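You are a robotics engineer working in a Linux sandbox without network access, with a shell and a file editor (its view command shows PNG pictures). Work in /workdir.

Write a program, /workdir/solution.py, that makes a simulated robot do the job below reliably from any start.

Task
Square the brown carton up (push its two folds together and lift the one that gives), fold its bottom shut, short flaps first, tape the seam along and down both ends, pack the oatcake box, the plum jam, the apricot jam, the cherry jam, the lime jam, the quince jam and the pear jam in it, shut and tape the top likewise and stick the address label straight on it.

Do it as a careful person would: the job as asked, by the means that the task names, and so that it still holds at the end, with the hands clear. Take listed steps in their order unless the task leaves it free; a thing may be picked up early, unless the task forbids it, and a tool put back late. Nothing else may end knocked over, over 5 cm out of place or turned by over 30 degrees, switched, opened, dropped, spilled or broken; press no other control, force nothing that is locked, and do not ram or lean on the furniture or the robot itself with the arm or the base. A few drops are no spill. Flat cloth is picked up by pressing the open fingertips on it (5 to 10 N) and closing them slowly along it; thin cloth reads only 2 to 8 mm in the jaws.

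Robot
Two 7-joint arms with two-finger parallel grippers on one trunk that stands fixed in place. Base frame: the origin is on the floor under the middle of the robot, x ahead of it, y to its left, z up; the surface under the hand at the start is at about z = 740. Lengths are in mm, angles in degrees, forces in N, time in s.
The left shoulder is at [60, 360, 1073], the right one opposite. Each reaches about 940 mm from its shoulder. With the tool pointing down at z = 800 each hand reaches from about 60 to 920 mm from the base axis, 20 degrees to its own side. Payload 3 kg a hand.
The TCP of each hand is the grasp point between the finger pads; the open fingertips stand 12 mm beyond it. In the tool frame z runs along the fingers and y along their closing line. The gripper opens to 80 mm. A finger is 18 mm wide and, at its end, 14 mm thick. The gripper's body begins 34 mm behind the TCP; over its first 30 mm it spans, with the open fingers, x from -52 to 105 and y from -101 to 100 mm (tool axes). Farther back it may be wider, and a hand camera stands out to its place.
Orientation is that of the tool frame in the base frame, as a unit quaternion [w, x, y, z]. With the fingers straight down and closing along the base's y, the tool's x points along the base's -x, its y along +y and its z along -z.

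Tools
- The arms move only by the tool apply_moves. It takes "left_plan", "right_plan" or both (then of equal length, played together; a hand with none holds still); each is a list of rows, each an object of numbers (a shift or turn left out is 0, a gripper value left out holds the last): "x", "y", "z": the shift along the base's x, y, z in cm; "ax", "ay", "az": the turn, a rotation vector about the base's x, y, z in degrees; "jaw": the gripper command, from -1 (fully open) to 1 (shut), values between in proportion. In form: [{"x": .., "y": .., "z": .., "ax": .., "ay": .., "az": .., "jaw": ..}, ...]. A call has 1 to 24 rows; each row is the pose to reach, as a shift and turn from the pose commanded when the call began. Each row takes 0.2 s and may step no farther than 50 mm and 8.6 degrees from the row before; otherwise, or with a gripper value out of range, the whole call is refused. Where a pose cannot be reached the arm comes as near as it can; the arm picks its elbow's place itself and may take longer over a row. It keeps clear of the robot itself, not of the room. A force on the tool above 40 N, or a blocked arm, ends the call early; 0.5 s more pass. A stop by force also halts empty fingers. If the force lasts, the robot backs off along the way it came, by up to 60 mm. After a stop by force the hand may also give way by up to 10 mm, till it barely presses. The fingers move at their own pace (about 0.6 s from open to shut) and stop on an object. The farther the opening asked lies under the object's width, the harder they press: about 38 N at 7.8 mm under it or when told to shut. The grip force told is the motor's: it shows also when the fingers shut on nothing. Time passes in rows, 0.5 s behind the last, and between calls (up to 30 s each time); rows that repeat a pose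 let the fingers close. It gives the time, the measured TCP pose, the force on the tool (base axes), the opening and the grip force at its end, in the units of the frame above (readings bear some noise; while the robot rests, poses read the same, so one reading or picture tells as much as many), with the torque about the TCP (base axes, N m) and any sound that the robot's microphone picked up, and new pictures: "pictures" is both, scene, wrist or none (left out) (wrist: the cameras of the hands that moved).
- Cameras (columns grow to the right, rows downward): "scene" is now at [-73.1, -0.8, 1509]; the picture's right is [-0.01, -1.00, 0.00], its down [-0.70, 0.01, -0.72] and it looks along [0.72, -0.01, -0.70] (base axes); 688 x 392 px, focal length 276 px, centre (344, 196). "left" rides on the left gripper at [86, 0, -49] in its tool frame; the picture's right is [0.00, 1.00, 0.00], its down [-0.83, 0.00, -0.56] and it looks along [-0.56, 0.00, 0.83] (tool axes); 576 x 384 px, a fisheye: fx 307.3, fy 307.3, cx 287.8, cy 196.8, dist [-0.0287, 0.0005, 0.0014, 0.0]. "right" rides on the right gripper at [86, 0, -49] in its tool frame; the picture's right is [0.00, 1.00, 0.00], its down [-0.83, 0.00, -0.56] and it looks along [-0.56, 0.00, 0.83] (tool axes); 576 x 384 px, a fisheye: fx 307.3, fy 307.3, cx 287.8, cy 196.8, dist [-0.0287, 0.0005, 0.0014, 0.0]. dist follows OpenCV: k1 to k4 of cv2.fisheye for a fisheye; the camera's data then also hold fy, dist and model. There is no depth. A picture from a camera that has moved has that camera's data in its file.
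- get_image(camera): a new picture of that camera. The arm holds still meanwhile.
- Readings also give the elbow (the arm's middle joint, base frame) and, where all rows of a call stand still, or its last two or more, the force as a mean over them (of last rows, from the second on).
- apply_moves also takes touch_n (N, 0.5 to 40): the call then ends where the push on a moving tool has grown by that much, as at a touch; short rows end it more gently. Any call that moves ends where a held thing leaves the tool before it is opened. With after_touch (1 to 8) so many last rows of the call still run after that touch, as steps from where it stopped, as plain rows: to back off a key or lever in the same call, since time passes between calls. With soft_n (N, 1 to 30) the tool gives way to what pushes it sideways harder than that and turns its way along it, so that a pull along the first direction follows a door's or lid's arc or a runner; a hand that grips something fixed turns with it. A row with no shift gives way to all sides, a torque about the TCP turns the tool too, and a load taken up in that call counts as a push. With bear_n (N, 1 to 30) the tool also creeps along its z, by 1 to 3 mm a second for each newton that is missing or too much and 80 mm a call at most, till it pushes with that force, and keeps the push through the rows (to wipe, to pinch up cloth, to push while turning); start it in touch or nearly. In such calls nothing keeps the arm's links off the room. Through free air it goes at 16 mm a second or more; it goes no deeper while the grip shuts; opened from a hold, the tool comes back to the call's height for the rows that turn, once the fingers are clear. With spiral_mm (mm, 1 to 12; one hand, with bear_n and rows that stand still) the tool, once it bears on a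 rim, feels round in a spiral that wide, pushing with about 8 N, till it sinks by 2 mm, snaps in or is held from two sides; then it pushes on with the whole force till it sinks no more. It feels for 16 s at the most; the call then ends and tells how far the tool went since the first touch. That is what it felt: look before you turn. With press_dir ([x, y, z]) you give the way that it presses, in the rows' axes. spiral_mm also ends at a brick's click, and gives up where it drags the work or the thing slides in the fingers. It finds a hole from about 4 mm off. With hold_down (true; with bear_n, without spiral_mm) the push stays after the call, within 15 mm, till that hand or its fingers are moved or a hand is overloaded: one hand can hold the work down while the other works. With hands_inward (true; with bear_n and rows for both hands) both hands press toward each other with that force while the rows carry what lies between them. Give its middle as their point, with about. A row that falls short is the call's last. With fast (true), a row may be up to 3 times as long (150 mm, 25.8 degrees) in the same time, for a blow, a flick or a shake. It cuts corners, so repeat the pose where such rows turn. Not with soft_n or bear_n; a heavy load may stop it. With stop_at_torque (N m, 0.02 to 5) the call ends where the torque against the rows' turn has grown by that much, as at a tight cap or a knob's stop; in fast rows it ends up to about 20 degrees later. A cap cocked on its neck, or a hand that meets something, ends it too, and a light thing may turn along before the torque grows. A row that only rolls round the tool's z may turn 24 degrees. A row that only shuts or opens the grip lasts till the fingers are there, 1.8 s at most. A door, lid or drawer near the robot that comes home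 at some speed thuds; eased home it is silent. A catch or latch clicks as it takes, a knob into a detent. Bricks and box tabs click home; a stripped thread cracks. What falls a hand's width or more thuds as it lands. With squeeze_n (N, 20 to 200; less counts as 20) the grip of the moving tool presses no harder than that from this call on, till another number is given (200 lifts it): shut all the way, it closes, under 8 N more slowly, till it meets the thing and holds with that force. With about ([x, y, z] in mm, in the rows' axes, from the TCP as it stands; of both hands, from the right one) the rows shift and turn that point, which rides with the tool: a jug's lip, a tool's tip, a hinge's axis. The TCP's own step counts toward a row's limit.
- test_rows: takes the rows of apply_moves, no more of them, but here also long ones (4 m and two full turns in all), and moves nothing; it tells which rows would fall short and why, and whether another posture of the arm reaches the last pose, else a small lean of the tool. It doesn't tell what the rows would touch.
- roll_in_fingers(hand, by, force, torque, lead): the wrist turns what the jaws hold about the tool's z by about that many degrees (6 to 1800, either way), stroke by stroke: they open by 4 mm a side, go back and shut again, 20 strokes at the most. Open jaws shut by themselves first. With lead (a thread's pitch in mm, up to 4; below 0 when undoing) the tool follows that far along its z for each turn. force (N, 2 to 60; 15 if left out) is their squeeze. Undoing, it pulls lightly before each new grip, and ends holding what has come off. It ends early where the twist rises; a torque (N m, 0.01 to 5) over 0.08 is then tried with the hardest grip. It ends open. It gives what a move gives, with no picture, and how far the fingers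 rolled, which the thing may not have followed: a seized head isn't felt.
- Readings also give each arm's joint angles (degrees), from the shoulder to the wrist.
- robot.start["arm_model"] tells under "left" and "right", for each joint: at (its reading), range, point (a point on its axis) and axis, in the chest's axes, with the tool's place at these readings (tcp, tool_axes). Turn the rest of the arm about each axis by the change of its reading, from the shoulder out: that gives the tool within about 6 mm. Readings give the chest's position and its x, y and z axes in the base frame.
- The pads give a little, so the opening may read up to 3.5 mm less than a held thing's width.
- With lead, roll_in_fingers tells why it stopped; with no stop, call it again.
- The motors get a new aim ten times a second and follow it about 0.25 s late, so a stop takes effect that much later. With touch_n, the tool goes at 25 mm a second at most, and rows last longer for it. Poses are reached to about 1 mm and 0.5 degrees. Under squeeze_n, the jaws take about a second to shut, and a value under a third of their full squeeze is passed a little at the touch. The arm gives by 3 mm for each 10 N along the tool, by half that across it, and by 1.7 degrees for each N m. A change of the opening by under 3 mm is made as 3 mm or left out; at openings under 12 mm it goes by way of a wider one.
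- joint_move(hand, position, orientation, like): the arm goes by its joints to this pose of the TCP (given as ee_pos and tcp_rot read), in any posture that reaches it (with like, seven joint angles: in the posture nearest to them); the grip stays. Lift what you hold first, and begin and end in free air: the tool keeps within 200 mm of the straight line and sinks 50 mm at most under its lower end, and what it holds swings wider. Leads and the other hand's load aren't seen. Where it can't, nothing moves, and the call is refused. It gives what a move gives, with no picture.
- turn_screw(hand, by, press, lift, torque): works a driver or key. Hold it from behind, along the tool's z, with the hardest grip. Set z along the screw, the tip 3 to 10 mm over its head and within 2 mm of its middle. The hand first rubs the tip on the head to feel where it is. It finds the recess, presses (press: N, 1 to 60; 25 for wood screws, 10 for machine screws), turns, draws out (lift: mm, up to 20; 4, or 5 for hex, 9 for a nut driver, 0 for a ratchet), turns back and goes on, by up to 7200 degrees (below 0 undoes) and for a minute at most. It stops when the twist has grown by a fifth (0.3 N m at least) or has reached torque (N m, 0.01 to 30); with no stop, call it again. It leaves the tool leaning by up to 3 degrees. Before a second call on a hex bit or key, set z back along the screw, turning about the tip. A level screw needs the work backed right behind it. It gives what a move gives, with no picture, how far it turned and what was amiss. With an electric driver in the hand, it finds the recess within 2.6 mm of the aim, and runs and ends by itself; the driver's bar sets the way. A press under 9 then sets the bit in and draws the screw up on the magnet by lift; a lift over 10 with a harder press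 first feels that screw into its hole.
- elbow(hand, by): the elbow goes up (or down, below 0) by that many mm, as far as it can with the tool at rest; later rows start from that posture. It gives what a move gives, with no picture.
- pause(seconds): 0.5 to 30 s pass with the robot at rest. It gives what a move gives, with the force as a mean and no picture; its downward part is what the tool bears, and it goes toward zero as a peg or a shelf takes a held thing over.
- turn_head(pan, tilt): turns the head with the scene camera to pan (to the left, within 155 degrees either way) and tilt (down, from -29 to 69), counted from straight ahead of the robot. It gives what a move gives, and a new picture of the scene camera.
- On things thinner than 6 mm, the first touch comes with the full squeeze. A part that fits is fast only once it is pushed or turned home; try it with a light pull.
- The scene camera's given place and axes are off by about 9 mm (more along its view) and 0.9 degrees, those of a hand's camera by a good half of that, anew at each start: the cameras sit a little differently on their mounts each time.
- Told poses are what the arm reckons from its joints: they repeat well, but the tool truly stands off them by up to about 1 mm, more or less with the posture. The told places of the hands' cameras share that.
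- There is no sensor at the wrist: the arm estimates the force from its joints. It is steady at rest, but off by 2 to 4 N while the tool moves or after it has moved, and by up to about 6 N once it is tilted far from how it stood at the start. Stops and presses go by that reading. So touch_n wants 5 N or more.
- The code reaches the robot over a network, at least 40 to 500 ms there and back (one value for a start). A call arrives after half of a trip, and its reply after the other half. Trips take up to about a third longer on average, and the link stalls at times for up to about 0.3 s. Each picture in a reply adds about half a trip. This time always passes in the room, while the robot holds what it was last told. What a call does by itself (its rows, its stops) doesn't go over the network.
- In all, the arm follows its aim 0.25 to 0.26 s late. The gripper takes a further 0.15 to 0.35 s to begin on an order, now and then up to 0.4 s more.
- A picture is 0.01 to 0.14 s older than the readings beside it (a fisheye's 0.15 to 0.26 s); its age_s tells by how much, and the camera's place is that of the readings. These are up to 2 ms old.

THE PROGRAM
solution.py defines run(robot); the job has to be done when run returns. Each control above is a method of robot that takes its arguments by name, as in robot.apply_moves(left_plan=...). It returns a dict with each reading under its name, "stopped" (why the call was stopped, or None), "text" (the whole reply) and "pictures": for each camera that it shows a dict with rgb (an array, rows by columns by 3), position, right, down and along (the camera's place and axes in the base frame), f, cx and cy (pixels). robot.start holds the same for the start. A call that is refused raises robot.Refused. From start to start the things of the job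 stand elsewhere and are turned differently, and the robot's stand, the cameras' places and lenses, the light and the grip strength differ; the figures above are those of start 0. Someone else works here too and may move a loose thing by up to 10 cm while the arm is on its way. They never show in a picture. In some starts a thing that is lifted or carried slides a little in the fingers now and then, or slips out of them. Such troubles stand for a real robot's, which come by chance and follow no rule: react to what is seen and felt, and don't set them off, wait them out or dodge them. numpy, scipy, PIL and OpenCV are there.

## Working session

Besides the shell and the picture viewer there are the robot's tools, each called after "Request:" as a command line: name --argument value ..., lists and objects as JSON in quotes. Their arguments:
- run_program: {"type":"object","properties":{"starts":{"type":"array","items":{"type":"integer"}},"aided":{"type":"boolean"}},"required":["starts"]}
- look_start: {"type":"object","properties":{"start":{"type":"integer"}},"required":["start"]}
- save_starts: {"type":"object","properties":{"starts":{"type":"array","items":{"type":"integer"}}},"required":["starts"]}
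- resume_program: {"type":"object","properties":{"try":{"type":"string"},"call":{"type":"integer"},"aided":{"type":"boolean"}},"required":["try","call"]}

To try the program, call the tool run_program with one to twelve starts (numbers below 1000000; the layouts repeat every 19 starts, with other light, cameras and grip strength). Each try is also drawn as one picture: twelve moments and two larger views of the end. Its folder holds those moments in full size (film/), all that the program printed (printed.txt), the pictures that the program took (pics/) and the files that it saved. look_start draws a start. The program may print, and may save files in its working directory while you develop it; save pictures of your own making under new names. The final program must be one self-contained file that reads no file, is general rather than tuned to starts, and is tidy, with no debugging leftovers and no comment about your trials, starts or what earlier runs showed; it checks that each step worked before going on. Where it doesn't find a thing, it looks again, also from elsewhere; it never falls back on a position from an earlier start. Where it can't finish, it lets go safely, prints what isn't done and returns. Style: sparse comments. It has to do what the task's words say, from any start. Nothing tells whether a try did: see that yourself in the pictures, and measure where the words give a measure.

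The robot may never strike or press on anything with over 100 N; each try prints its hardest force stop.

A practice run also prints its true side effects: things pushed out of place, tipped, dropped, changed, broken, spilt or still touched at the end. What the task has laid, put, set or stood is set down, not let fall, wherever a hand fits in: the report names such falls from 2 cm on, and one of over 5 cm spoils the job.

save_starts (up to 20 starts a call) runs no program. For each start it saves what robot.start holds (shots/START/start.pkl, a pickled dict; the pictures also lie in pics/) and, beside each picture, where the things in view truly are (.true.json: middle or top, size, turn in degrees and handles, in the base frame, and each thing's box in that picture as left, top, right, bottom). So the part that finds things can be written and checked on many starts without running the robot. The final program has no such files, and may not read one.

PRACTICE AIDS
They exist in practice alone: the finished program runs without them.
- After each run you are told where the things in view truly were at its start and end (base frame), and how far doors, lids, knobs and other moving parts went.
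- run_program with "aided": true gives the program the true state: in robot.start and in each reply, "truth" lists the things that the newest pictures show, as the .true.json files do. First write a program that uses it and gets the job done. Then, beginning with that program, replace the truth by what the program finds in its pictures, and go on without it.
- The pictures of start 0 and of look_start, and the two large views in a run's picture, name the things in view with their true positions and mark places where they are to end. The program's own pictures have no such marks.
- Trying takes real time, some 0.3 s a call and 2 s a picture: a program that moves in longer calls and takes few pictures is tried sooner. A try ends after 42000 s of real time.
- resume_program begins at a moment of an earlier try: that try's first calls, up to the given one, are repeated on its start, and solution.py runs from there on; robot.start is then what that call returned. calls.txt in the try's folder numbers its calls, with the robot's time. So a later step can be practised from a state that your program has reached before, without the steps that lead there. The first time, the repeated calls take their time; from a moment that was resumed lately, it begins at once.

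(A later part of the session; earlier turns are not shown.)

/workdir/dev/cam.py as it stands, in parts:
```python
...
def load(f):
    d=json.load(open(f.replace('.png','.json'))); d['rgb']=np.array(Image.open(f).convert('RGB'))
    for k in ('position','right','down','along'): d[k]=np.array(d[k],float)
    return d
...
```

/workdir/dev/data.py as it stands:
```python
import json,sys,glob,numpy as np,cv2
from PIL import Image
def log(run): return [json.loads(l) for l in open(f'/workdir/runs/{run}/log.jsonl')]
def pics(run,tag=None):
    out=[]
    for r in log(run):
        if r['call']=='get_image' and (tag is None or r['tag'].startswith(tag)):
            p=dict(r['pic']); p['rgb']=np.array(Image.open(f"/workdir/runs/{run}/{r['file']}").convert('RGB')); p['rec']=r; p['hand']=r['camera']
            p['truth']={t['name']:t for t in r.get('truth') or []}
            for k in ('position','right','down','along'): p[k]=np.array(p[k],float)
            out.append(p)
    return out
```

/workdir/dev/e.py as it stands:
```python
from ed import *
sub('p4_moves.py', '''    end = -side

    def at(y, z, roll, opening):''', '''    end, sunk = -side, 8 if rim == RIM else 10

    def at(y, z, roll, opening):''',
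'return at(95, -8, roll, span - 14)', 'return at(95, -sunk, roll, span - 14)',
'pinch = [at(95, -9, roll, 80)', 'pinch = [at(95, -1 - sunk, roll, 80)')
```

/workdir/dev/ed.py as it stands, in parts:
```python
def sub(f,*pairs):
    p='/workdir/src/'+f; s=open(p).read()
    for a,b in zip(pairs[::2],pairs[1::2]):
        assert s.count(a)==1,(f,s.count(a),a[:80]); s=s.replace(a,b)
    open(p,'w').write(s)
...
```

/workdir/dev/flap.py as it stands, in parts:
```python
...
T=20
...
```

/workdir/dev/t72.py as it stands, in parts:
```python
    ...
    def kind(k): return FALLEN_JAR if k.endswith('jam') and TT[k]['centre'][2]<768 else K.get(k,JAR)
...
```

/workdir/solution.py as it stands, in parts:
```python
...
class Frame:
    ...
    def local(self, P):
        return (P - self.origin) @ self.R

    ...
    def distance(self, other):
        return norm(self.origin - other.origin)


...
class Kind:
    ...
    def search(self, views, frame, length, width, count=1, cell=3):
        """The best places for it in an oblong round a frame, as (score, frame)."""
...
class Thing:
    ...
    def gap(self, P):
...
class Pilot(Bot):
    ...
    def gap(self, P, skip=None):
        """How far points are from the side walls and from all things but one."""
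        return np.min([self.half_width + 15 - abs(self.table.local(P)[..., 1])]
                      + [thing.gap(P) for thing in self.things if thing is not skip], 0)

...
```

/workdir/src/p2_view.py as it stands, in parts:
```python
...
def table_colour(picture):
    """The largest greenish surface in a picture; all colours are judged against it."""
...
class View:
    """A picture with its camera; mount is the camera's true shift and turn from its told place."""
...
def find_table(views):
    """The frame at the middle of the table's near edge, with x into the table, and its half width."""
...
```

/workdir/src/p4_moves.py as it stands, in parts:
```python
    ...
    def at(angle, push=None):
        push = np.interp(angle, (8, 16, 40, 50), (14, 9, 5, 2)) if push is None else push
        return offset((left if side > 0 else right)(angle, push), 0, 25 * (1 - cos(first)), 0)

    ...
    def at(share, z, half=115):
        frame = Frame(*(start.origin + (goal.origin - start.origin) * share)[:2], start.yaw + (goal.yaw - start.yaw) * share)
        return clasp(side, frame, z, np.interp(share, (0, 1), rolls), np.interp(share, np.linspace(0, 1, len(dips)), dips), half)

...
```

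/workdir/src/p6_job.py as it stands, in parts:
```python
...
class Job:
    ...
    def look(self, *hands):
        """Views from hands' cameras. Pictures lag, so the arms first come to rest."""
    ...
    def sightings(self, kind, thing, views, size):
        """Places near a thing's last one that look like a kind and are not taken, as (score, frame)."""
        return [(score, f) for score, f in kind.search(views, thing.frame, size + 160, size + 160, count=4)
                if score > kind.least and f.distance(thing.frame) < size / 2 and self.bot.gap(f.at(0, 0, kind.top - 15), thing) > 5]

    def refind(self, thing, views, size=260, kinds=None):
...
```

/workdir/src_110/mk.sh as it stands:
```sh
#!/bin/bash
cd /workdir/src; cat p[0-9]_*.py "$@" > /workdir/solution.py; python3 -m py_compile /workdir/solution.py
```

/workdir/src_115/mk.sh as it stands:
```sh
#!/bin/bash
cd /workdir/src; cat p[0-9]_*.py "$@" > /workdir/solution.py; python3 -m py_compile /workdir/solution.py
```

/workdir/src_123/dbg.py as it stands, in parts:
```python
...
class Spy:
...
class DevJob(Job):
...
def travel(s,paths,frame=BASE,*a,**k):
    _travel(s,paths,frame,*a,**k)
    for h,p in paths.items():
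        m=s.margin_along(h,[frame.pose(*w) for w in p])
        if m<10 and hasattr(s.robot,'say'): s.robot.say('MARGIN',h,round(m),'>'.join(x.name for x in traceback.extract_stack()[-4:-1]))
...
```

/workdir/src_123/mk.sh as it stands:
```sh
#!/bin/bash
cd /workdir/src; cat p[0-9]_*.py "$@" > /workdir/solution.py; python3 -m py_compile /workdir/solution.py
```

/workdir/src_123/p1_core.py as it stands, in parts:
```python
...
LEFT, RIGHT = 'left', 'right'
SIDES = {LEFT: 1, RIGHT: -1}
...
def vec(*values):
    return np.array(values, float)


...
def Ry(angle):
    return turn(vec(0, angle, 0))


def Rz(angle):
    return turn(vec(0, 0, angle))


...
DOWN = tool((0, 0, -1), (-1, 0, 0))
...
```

```bash
cd /workdir/dev; python3 e.py; sed -i 's/at(95, -1 - sunk, roll, 80)/at(95, -max(9, sunk), roll, 80)/' ../src/p4_moves.py; python3 - <<'E'
import json,cv2
im=cv2.imread('/workdir/runs/125_start5/pics/000_scene.png'); print(im.shape)
cv2.imwrite('/workdir/v/a.png',cv2.resize(im,None,fx=1.6,fy=1.6))
seen={}
for c in ('scene','left','right'):
    for t in json.load(open(f'/workdir/shots/5/pics/000_{c}.true.json'))['things']: seen[t['name']]=t
for n,t in seen.items(): print(n,{k:v for k,v in t.items() if k in('centre','top','size','yaw','handles')})
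E
```

```text
(392, 688, 3)
oatcake box {'centre': [323.0, 628.0, 770.0], 'size': [100.0, 40.0, 60.0], 'yaw': 107.0}
brown carton inside {'top': [558.0, 540.0, 828.0], 'size': [228.0, 158.0], 'yaw': -50.0}
plum jam {'centre': [411.0, 362.0, 772.0], 'size': [50.0, 50.0, 64.0], 'yaw': -14.0}
apricot jam {'centre': [291.0, 507.0, 772.0], 'size': [50.0, 50.0, 64.0], 'yaw': 135.0}
cherry jam {'centre': [255.0, 766.0, 772.0], 'size': [50.0, 50.0, 64.0], 'yaw': 53.0}
lime jam {'centre': [709.0, 136.0, 772.0], 'size': [50.0, 50.0, 64.0], 'yaw': 39.0}
quince jam {'centre': [807.0, 29.0, 772.0], 'size': [50.0, 50.0, 64.0], 'yaw': 22.0}
pear jam {'centre': [735.0, 278.0, 772.0], 'size': [50.0, 50.0, 64.0], 'yaw': -35.0}
address label {'centre': [444.0, 736.0, 815.0], 'size': [76.0, 114.0, 0.0], 'yaw': -50.0}
brown carton left bottom flap {'centre': [500.0, 538.0, 749.0], 'handles': [[491.0, 495.0, 750.0]]}
brown carton front bottom flap {'centre': [520.0, 508.0, 742.0], 'handles': [[468.0, 516.0, 742.0]]}
brown carton left wall {'centre': [570.0, 595.0, 749.0]}
brown carton back bottom flap {'centre': [629.0, 378.0, 752.0], 'handles': [[627.0, 326.0, 752.0]]}
label feeder {'centre': [464.0, 753.0, 777.0], 'size': [120.0, 118.0, 75.0], 'yaw': -50.0}
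brown carton right bottom flap {'centre': [654.0, 353.0, 745.0], 'handles': [[610.0, 352.0, 744.0]]}
```

View /workdir/v/a.png

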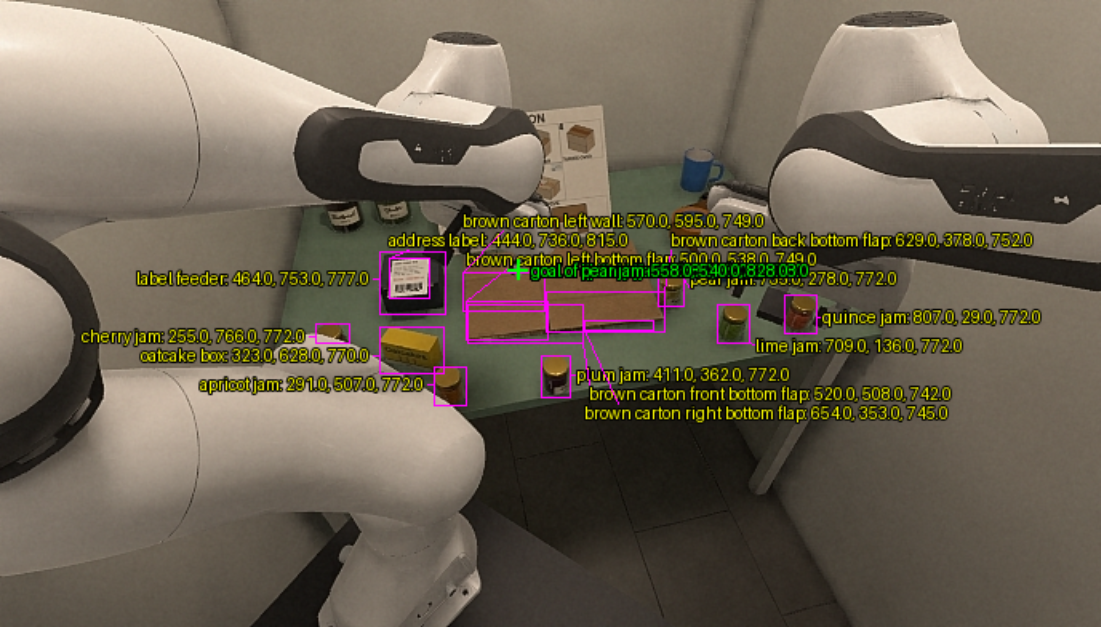

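```bash
cd /workdir/dev; ls -d ../runs/*_start5 ../runs/*_start24 ../runs/*_start43 2>/dev/null; cat lib.py; cat fake.py; python3 - <<'E'
import json,glob
for s in (5,24,43,214,233,252,1005,20013):
    seen={}
    for f in glob.glob(f'/workdir/shots/{s}/pics/000_*.true.json'):
        for t in json.load(open(f))['things']: seen[t['name']]=t
    print(s,[(n,t.get('centre'),t.get('yaw'),t.get('handles')) for n,t in seen.items() if 'gun' in n or n=='brown carton' or 'plum' in n])
E
```

```text
../runs/108_start5
../runs/125_start5
import glob
for _f in sorted(glob.glob('/workdir/src/p[0-9]_*.py')): exec(compile(open(_f).read(),_f,'exec'))
from data import *
import pickle,time,os
np.set_printoptions(precision=1,suppress=True,linewidth=220)
def save(im,f='/workdir/v/a.png'): Image.fromarray(np.uint8(im)).save(f)
def trueframes(T):
    o={}
    for n,t in T.items():
        if n.endswith(' jam') or n=='oatcake box': o[n]=Frame(*t['centre'][:2],t['yaw'])
        elif n=='address label': o[n]=Frame(*t['centre'][:2],t['yaw']+90)
        elif n=='blue tape gun': o[n]=Frame(*t['handles'][0][:2],t['yaw']).moved(50,0)
        elif n=='brown carton': o[n]=Frame(*t['centre'][:2],t['yaw']+90).moved(0,-85)
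    return o
def err(f,t,period=360): return 'None' if f is None else str(vec(*t.local(f.origin)[:2],wrap(f.yaw-t.yaw,period)))
# offline kinematic dry run of the whole job on a saved layout
from lib import *
import sys,traceback
class Refused(Exception): pass
class FakeRobot:
    Refused=Refused
    def __init__(s,n):
        s.start=pickle.load(open(f'/workdir/shots/{n}/start.pkl','rb')); s.st={k:v for k,v in s.start.items() if k!='pictures'}
        ch=vec(*s.start['chest position']); s.arms={h:Arm(s.start['arm_model'][h],ch) for h in SIDES}
        s.q={h:vec(*s.st[h+'_joint angles'])[None] for h in SIDES}; s.aim={}
        for h in SIDES:
            w,x,y,z=s.st[h+'_tcp_rot']; s.aim[h]=vec(*s.st[h+'_ee_pos']),Rotation.from_quat([x,y,z,w]).as_matrix()
        s.t=0; s.n=0; s.job=None; s.minw={h:0 for h in SIDES}; s.warn=[]
    def out(s,text=''):
        for h in SIDES:
            p,R=s.aim[h]; x,y,z,w=Rotation.from_matrix(R).as_quat()
            s.st[h+'_ee_pos']=list(p); s.st[h+'_tcp_rot']=[w,x,y,z]; s.st[h+'_joint angles']=list(s.q[h][0])
        s.st['left_contact_force']=[0,15,9]; s.st['right_contact_force']=[0,-15,0]
        s.n+=1; return {**s.st,'text':text,'stopped':None,'pictures':{}}
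    def where(s): return '>'.join(f'{x.name}:{x.lineno}' for x in traceback.extract_stack() if ('p6_' in x.filename or x.name=='travel' and 'p3_' in x.filename) and x.name not in('<lambda>','<genexpr>','handle','errand','begin'))
    def apply_moves(s,left_plan=None,right_plan=None,**o):
        text=''; plans={h:p for h,p in ((LEFT,left_plan),(RIGHT,right_plan)) if p}; base=dict(s.aim); n=len(next(iter(plans.values()))); assert 1<=n<=24
        for i in range(n):
            for h,plan in plans.items():
                r=plan[i]; p=base[h][0]+10*vec(r['x'],r['y'],r['z']); R=turn(vec(r['ax'],r['ay'],r['az']))@base[h][1]
                assert norm(p-s.aim[h][0])<50.01 and norm(rotvec(R@s.aim[h][1].T))<8.61,'row too long'
                s.q[h],miss=s.arms[h].follow(s.q[h],p,R,4); s.aim[h]=p,R
                if miss[0]>8: s.warn.append(f'miss {miss[0]:.0f} {h} {s.where()}')
                m=s.job.bot.margin(h,s.q[h])[0]
                if m<0: s.warn.append(f'links {m:.0f} {why(s.job.bot,h,s.q[h][0],None)[0]} {h} {s.where()}')
                s.st[h+'_gripper_width']=max(40*(1-r['jaw']),s.minw[h] if r['jaw']>.99 else 0)
            P={h:s.aim[h][0]+hand_points(s.st[h+'_gripper_width'])@s.aim[h][1].T for h in SIDES}
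            d=np.linalg.norm(P[LEFT][:,None]-P[RIGHT],axis=2).min()
            if d<12: s.warn.append(f'hands {d:.0f} {s.where()}')
            for h in plans:
                for t in s.job.bot.things:
                    if t is not s.job.carton and t is not s.target and t.gap(P[h]).min()<3: s.warn.append(f'near {t.name} {t.gap(P[h]).min():.0f} {h} {s.where()}')
        s.t+=.2*n+.8; return s.out(text)
    def joint_move(s,hand,position,orientation,like):
        w,x,y,z=orientation; s.aim[hand]=vec(*position),Rotation.from_quat([x,y,z,w]).as_matrix()
        s.q[hand],_=s.arms[hand].follow(vec(*like)[None],*s.aim[hand],10); s.t+=5; s.jm=getattr(s,'jm',0)+1; return s.out()
    def elbow(s,hand,by): s.warn.append('elbow '+s.where()); return s.out()
    def pause(s,seconds): s.t+=seconds; return s.out()
    target=None
def layout(n):
    T={}
    for f in glob.glob(f'/workdir/shots/{n}/pics/*.true.json'):
        for t in json.load(open(f))['things']: T[t['name']]=t
    return T
exec(open('/workdir/dev/fakejob.py').read())
def dry(n,last=99):
    r=FakeRobot(n); job=FakeJob(r); r.job=job; job.n=n; res=[]
    for i,(name,step) in enumerate(job.steps()):
        if i>last: break
        t=time.time()
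        try: step()
        except Exception as e:
            res.append(f"FAIL {name} {'>'.join(f'{x.name}:{x.lineno}' for x in traceback.extract_tb(e.__traceback__)[1:])} {e}"); break
    seen={}
    for w in [w for w in r.warn if not(w.startswith('hands') and int(w.split()[1])>=5)]: seen.setdefault(' '.join(x for x in w.split() if not x.lstrip('-').isdigit()),w)
    return f"{n}: t={r.t:.0f} calls={r.n} jm={getattr(r,'jm',0)} moved={getattr(job,'puts',0)} "+'\n    '.join(res+list(seen.values())[:8])
if __name__=='__main__':
    from multiprocessing import Pool
    ns=list(map(int,sys.argv[1:])) or range(19)
    with Pool(min(len(ns),os.cpu_count())) as p:
        for o in p.imap(dry,ns): print(o,flush=True)
5 [('plum jam', [411.0, 362.0, 772.0], -14.0, None)]
24 [('plum jam', [411.0, 362.0, 772.0], -14.0, None)]
43 [('plum jam', [411.0, 362.0, 772.0], -14.0, None)]
214 [('plum jam', [411.0, 362.0, 772.0], -14.0, None)]
233 [('plum jam', [411.0, 362.0, 772.0], -14.0, None)]
252 [('plum jam', [411.0, 362.0, 772.0], -14.0, None)]
1005 [('brown carton', [673.0, 122.0, 742.0], -85.0, None), ('plum jam', [614.0, 305.0, 772.0], -117.0, None)]
20013 [('brown carton', [720.0, 70.0, 742.0], -90.0, None), ('plum jam', [603.0, 416.0, 772.0], 20.0, None)]
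```

```bash
cd /workdir/dev; cat fakejob.py; ls ../runs/108_start5 | head -30; cat ../runs/108_start5/printed.txt | head -40; grep -o '"blue tape gun"[^}]*}' -r ../runs/108_start5 --include=*.json* | head -3; cat data.py
```

```text
import lib
def _req(c,m):
    if not c and any(k in m for k in ('safe way','out of reach','no place','no room')): raise Trouble(m)
lib.require=_req; lib.lies_flat_at=lambda *a:True; lib.tape_gaps=lambda *a:0; lib.LABEL.fit=lambda *a:None
class FakeJob(Job):
    carton=None
    def look(s,*hands): s.robot.t+=1; return [None]*len(hands)
    def survey(s):
        b=s.bot; T={}
        for m in [int(x) for x in os.listdir('/workdir/shots') if int(x)%19==s.n]: T.update(layout(m))
        F=trueframes(T)
        for k,d in (('left wall',-120),('back wall',85)):
            if 'brown carton '+k in T: W=T['brown carton '+k]; F['brown carton']=Frame(*W['centre'][:2],wrap(bearing(W['axis'])-180)).moved(0,d)
        G={3:(861,-356,-1),7:(879,-380,-7),11:(946,-294,22),13:(835,-279,13),14:(856,-295,4)}.get(s.n,(834,-371+(100 if s.n in(4,8) else 0),10))
        F['blue tape gun']=Frame(*G).moved(-43,-17)
        b.table,b.half_width=find_table([View(p,table_colour(p),np.zeros(6)) for p in s.robot.start['pictures'].values()])
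        for x,y,z,yaw,pitch in SURVEY: b.travel({h:[(vec(x,k*y,z),Rz(k*yaw)@Ry(pitch)@DOWN,80)] for h,k in SIDES.items()},b.table)
        s.box,s.label,s.gun,s.carton=(Thing(k,F[n]) for k,n in((BOX,'oatcake box'),(LABEL,'address label'),(GUN,'blue tape gun'),(FLAT,'brown carton')))
        s.label.frame=s.label.frame.moved(0,0,wrap(s.label.frame.yaw,180)-s.label.frame.yaw); s.carton.frame=Frame(s.carton.frame.x,s.carton.frame.y,wrap(s.carton.frame.yaw))
        jars=[]
        for n in JAMS: t=Thing(JAR,Frame(F[n+' jam'].x,F[n+' jam'].y,0)); t.name=n+' jam'; jars.append(t)
        b.things=[s.box,s.label,s.gun,s.carton]+jars; s.goods=[s.box]+jars; s.settle()
    def refind(s,thing,*a,**k):
        if thing.kind is LABEL and s.bot.opening[LEFT]==0: return False
        s.robot.target=thing
        for h in SIDES: s.robot.minw[h]={JAR:49,BOX:39,GUN:22,FALLEN_BOX:59}.get(thing.kind,0)
        return True
    def look_over(s): s.bot.travel({h:[(vec(40,k*310,1050),DOWN,80)] for h,k in SIDES.items()},s.bot.table)
    def fit_carton(s,shape,angles,choices=()): return s.carton.frame,angles,1
    def find_stuck_label(s): s.inspect(TOP_UP,SHUT); return s.carton.frame.moved(44,30,90 if s.n%2 else -90)
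    def put_on_table(s,*a,**k): s.puts=getattr(s,'puts',0)+1; return Job.put_on_table(s,*a,**k)
def why(b,hand,q,skip):
    P,r=b.arms[hand].links(q[None]); o={'slack%d'%np.minimum(q-b.arms[hand].low,b.arms[hand].high-q).argmin():3*b.arms[hand].slack(q[None])[0],'trunk':np.hypot(P[0,:,0],P[0,:,1]).min()-190,'table':(P[0,:,2]-TABLE-r).min(),'wall':((b.half_width+15-abs(b.table.local(P)[0,:,1]))-r).min()}
    for t in [t for t in b.things if t is not skip]: g=t.gap(P)[0]-r; o[t.name+str(g.argmin())]=g.min()
    k=min(o,key=o.get); return k,round(o[k])
def explain(b,hand,path,skip=None):
    m,_,top,entry,_,Q=b.plan(hand,path,None); onward=densify([entry]+path); Q=b.postures(hand,*entry[:2]); o=f'{hand} plan {m:.0f} from {b.aim[hand][0]} q {b.joints(hand)} entry {entry[0]} room {b.room_along(hand,[top]+swing(hand,top,entry)):.0f} n={len(Q)}'
    if len(Q):
        M=b.trace(hand,Q,onward)[1]; q=Q[M.argmax()]; o+=f' best {M.max():.0f} {q}'; w=[]
        for i,x in enumerate(onward): q,miss=b.arms[hand].follow(q[None],*x[:2]); q=q[0]; w.append((why(b,hand,q,skip)[::-1],i,round(miss[0])))
        o+=f' {min(w)} of {len(onward)} miss {max(x[2] for x in w)}'
    return o
_travel=Pilot.travel
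def travel(b,paths,frame=BASE,like=None,detour=False,skip=None):
    try: return _travel(b,paths,frame,like,detour)
    except Trouble as e:
        raise Trouble(str(e)+''.join('\n      '+explain(b,h,[frame.pose(*w) for w in p],skip) for h,p in paths.items()))
Pilot.travel=travel
_choose=Job.choose
def choose(s,hand,options,thing):
    c=_choose(s,hand,options,thing)
    if c is None and len(options)<=4:
        for f,g in options[:2]:
            p,R,o=f.pose(*g)
            s.robot.warn.insert(0,f"CHOOSE {thing.name} room{s.bot.room_along(hand,[(p+UP*z,R) for z in (0,20,50,100)],opening=o,skip=thing):.0f} stretch{norm(p-210*R[:,2]-SHOULDERS[hand]):.0f} "+explain(s.bot,hand,[f.pose(*offset(g,0,0,z)) for z in (45,0,45)]))
    return c
FakeJob.choose=choose
if os.environ.get('V'):
  _t2=Pilot.travel
  def travel2(b,paths,frame=BASE,like=None,detour=False):
    for h,p in paths.items():
        w=b.plan(h,[frame.pose(*x) for x in p],like)
        if w.arc or len(w.postures):
            import lib; A=lib.AMPLE; lib.AMPLE=-999; m0=b.plan(h,[frame.pose(*x) for x in p],None).margin; lib.AMPLE=A
            print(h[0],'arc' if w.arc else 'JM ',b.robot.where()[-40:],'%.0f->%.0f'%(m0,w.margin),b.joints(h).round(),w.postures[0].round() if len(w.postures) else len(w.arc))
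    return _t2(b,paths,frame,like,detour)
  Pilot.travel=travel2

def plot(job,P=None,f='/workdir/v/a.png'):
    xs,ys=np.arange(1200,200,-2),np.arange(760,-660,-2); G=np.dstack([*np.meshgrid(xs,ys,indexing='ij'),np.full((len(xs),len(ys)),TABLE)])
    im=np.full(G.shape,255,np.uint8); L=job.bot.table.local(G); im[(L[...,0]>0)&(abs(L[...,1])<job.bot.half_width)]=(200,230,200)
    for t in job.bot.things: im[t.gap(G)<=0]={JAR:(200,150,0),BOX:(255,255,0),GUN:(0,0,255),LABEL:(0,0,0),FLAT:(170,120,80)}[t.kind]
    for h in SIDES: im[abs(np.linalg.norm((G-SHOULDERS[h])[...,:2],axis=2)-760)<1.5]=(0,150,0)
    for p in [] if P is None else P: cv2.circle(im,(int((760-p[1])/2),int((1200-p[0])/2)),1,(255,0,0),-1)
    return im
pics
import json,sys,glob,numpy as np,cv2
from PIL import Image
def log(run): return [json.loads(l) for l in open(f'/workdir/runs/{run}/log.jsonl')]
def pics(run,tag=None):
    out=[]
    for r in log(run):
        if r['call']=='get_image' and (tag is None or r['tag'].startswith(tag)):
            p=dict(r['pic']); p['rgb']=np.array(Image.open(f"/workdir/runs/{run}/{r['file']}").convert('RGB')); p['rec']=r; p['hand']=r['camera']
            p['truth']={t['name']:t for t in r.get('truth') or []}
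            for k in ('position','right','down','along'): p[k]=np.array(p[k],float)
            out.append(p)
    return outcat: ../runs/108_start5/printed.txt: No such file or directory
```

```bash
cd /workdir/src; cat > /tmp/x_l5.py <<'E'
def run(robot):
    r=Spy(robot); job=DevJob(r); bot=job.bot
    pictures = [robot.start['pictures'][h] for h in SIDES]
    bot.table, bot.half_width = find_table([View(p, table_colour(p), np.zeros(6)) for p in pictures])
    print(bot.table.x,bot.table.y,bot.table.yaw,bot.half_width)
    bot.travel({RIGHT:[(vec(450,-200,1100),DOWN,80)]})
    r.get_image(camera='scene')
    for p,yaw,pitch in (((700,200,1080),0,0),((600,520,1080),46,0),((400,650,1080),46,0)):
        bot.travel({LEFT:[(vec(*p),Rz(yaw)@Ry(pitch)@DOWN,80)]})
        job.look(LEFT)
    for n,t in r.T.items(): print(n,{k:v for k,v in t.items() if k in('centre','size','yaw','handles','axis')})
    open('T.json','w').write(json.dumps(r.T))
E
./mk.sh dbg.py /tmp/x_l5.py
```

```text
(no output)
```

Request:
run_program --starts '[5]' --aided true

```text
start 5: the program ran to its end; ended at 21 s after 15 calls; force stops 0; side effects: none; picture: runs/126_start5/film.png
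truly, at the start (base frame, mm): oatcake box middle [323.0, 628.0, 770.0], turned 107.0 degrees; brown carton inside top [558.0, 540.0, 828.0], turned -50.0 degrees; plum jam middle [411.0, 362.0, 772.0], turned -14.0 degrees; apricot jam middle [291.0, 507.0, 772.0], turned 135.0 degrees; cherry jam middle [255.0, 766.0, 772.0], turned 53.0 degrees; lime jam middle [709.0, 136.0, 772.0], turned 39.0 degrees; quince jam middle [807.0, 29.0, 772.0], turned 22.0 degrees; pear jam middle [735.0, 278.0, 772.0], turned -35.0 degrees; address label middle [444.0, 736.0, 815.0], turned -50.0 degrees; brown carton left bottom flap middle [500.0, 538.0, 749.0], turned to 0.0 degrees (shut 90.0, open 0.0); brown carton front bottom flap middle [520.0, 508.0, 742.0], turned to 0.0 degrees (shut 90.0, open 0.0); brown carton left wall middle [570.0, 595.0, 749.0], turned to 2.0 degrees (shut 90.0, open 0.0); brown carton back bottom flap middle [629.0, 378.0, 752.0], turned to 0.0 degrees (shut 90.0, open 0.0); label feeder middle [464.0, 753.0, 777.0], turned -50.0 degrees; brown carton right bottom flap middle [654.0, 353.0, 745.0], turned to -0.0 degrees (shut 90.0, open 0.0)
truly, at the end (base frame, mm): oatcake box middle [323.0, 628.0, 770.0], turned 107.0 degrees; brown carton inside top [558.0, 540.0, 828.0], turned -50.0 degrees; plum jam middle [411.0, 362.0, 772.0], turned -14.0 degrees; apricot jam middle [291.0, 507.0, 772.0], turned 135.0 degrees; cherry jam middle [255.0, 766.0, 772.0], turned 53.0 degrees; lime jam middle [709.0, 136.0, 772.0], turned 39.0 degrees; quince jam middle [807.0, 29.0, 772.0], turned 22.0 degrees; pear jam middle [735.0, 278.0, 772.0], turned -35.0 degrees; address label middle [444.0, 736.0, 815.0], turned -50.0 degrees; label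 feeder middle [464.0, 753.0, 777.0], turned -50.0 degrees; brown carton left bottom flap middle [500.0, 538.0, 749.0], turned to 0.0 degrees (shut 90.0, open 0.0); brown carton left wall middle [570.0, 595.0, 749.0], turned to 2.0 degrees (shut 90.0, open 0.0); brown carton front bottom flap middle [520.0, 508.0, 742.0], turned to 0.0 degrees (shut 90.0, open 0.0); brown carton left top flap middle [639.0, 653.0, 749.0], turned to 0.0 degrees (shut 90.0, open 0.0); brown carton front top flap middle [664.0, 628.0, 742.0], turned to 0.0 degrees (shut 90.0, open 0.0)
truly, parts that move: brown carton left bottom flap turns from 90 (shut) to 0 (open) degrees: 0 at the start, 0 to 0 on the way, 0 at the end; brown carton front bottom flap turns from 90 (shut) to 0 (open) degrees: 0 at the start, 0 to 0 on the way, 0 at the end; brown carton left wall turns from 90 (shut) to 0 (open) degrees: 2 at the start, 2 to 2 on the way, 2 at the end; brown carton back bottom flap turns from 90 (shut) to 0 (open) degrees: 0 at the start, 0 to 0 on the way, 0 at the end; brown carton right bottom flap turns from 90 (shut) to 0 (open) degrees: -0 at the start, -0 to -0 on the way, -0 at the end; brown carton back wall turns from 90 (shut) to 0 (open) degrees: 178 at the start, 178 to 178 on the way, 178 at the end; brown carton back top flap turns from 90 (shut) to 0 (open) degrees: 0 at the start, 0 to 0 on the way, 0 at the end; brown carton left top flap turns from 90 (shut) to 0 (open) degrees: 0 at the start, 0 to 0 on the way, 0 at the end
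446.25 268.74999999999994 45.0 574.5242597140699
oatcake box {'centre': [323.0, 628.0, 770.0], 'size': [100.0, 40.0, 60.0], 'yaw': 107.0}
brown carton inside {'size': [228.0, 158.0], 'yaw': -50.0}
plum jam {'centre': [411.0, 362.0, 772.0], 'size': [50.0, 50.0, 64.0], 'yaw': -14.0}
apricot jam {'centre': [291.0, 507.0, 772.0], 'size': [50.0, 50.0, 64.0], 'yaw': 135.0}
cherry jam {'centre': [255.0, 766.0, 772.0], 'size': [50.0, 50.0, 64.0], 'yaw': 53.0}
lime jam {'centre': [709.0, 136.0, 772.0], 'size': [50.0, 50.0, 64.0], 'yaw': 39.0}
quince jam {'centre': [807.0, 29.0, 772.0], 'size': [50.0, 50.0, 64.0], 'yaw': 22.0}
pear jam {'centre': [735.0, 278.0, 772.0], 'size': [50.0, 50.0, 64.0], 'yaw': -35.0}
address label {'centre': [444.0, 736.0, 815.0], 'size': [76.0, 114.0, 0.0], 'yaw': -50.0}
brown carton left bottom flap {'centre': [500.0, 538.0, 749.0], 'handles': [[491.0, 495.0, 750.0]], 'axis': [0.64, -0.77, 0.03]}
brown carton front bottom flap {'centre': [520.0, 508.0, 742.0], 'handles': [[468.0, 516.0, 742.0]], 'axis': [-0.64, 0.77, 0.0]}
brown carton left wall {'centre': [570.0, 595.0, 749.0], 'axis': [-0.77, -0.64, 0.0]}
brown carton back bottom flap {'centre': [629.0, 378.0, 752.0], 'handles': [[627.0, 326.0, 752.0]], 'axis': [0.64, -0.77, 0.0]}
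label feeder {'centre': [464.0, 753.0, 777.0], 'size': [120.0, 118.0, 75.0], 'yaw': -50.0}
brown carton right bottom flap {'centre': [654.0, 353.0, 745.0], 'handles': [[610.0, 352.0, 744.0]], 'axis': [-0.64, 0.77, -0.03]}
brown carton back wall {'centre': [701.0, 438.0, 752.0], 'axis': [-0.77, -0.64, 0.0]}
blue tape gun {'centre': [958.0, 294.0, 769.0], 'size': [307.0, 125.0, 58.0], 'yaw': 34.0, 'handles': [[891.0, 227.0, 769.0]]}
brown carton back top flap {'centre': [773.0, 498.0, 752.0], 'handles': [[800.0, 520.0, 752.0]], 'axis': [-0.64, 0.77, 0.0]}
brown carton left top flap {'centre': [639.0, 653.0, 749.0], 'handles': [[665.0, 675.0, 749.0]], 'axis': [-0.64, 0.77, -0.03]}
brown carton front top flap {'centre': [664.0, 628.0, 742.0], 'handles': [[691.0, 651.0, 742.0]], 'axis': [0.64, -0.77, 0.0]}
```

```bash
cd /workdir/dev; cp ../runs/126_start5/T.json /workdir/dev/T5.json; cat > e.py <<'E'
from ed import *
sub('p6_job.py', '''        """Places near a thing's last one that look like a kind and are not taken, as (score, frame)."""
        return [(score, f) for score, f in kind.search(views, thing.frame, size + 160, size + 160, count=4)
                if score > kind.least and f.distance(thing.frame) < size / 2 and self.bot.gap(f.at(0, 0, kind.top - 15), thing) > 5]
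''', '''        """Places on the table near a thing's last one that look like a kind and are not taken, as (score, frame)."""
        return [(score, f) for score, f in kind.search(views, thing.frame, size + 160, size + 160, count=4)
                if score > kind.least and f.distance(thing.frame) < size / 2 and self.bot.table.local(f.origin)[0] > -20
                and self.bot.gap(f.at(0, 0, kind.top - 15), thing) > 5]
''')
E
python3 e.py; grep -n "sunk" ../src/p4_moves.py; cd ../src; ./mk.sh; wc -l ../solution.py; tail -5 ../solution.py; cp -r /workdir/src /workdir/src_127
```

```text
38:def opening_legs(side, first, slide, sunk=10):
71:        rest = (top[-1:], [beyond(a, 0, -sunk - 8 * ramp(a, 102, 120)) for a in range(105, 121, 5)],
72:                [beyond(a, 0, -sunk - 8) for a in range(125, 141, 5)],
108:    end, sunk = -side, 8 if rim == RIM else 10
122:        return at(95, -sunk, roll, span - 14)
124:    pinch = [at(95, -max(9, sunk), roll, 80) for roll in (18, 22, 26, 30, 34)]
1967 ../solution.py
        except Exception as trouble:
            print(f'Stopped: {trouble}. Not done:', ', '.join(names[i:]))
            job.give_up()
            return
    print('The carton is packed, taped and labelled.')
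```

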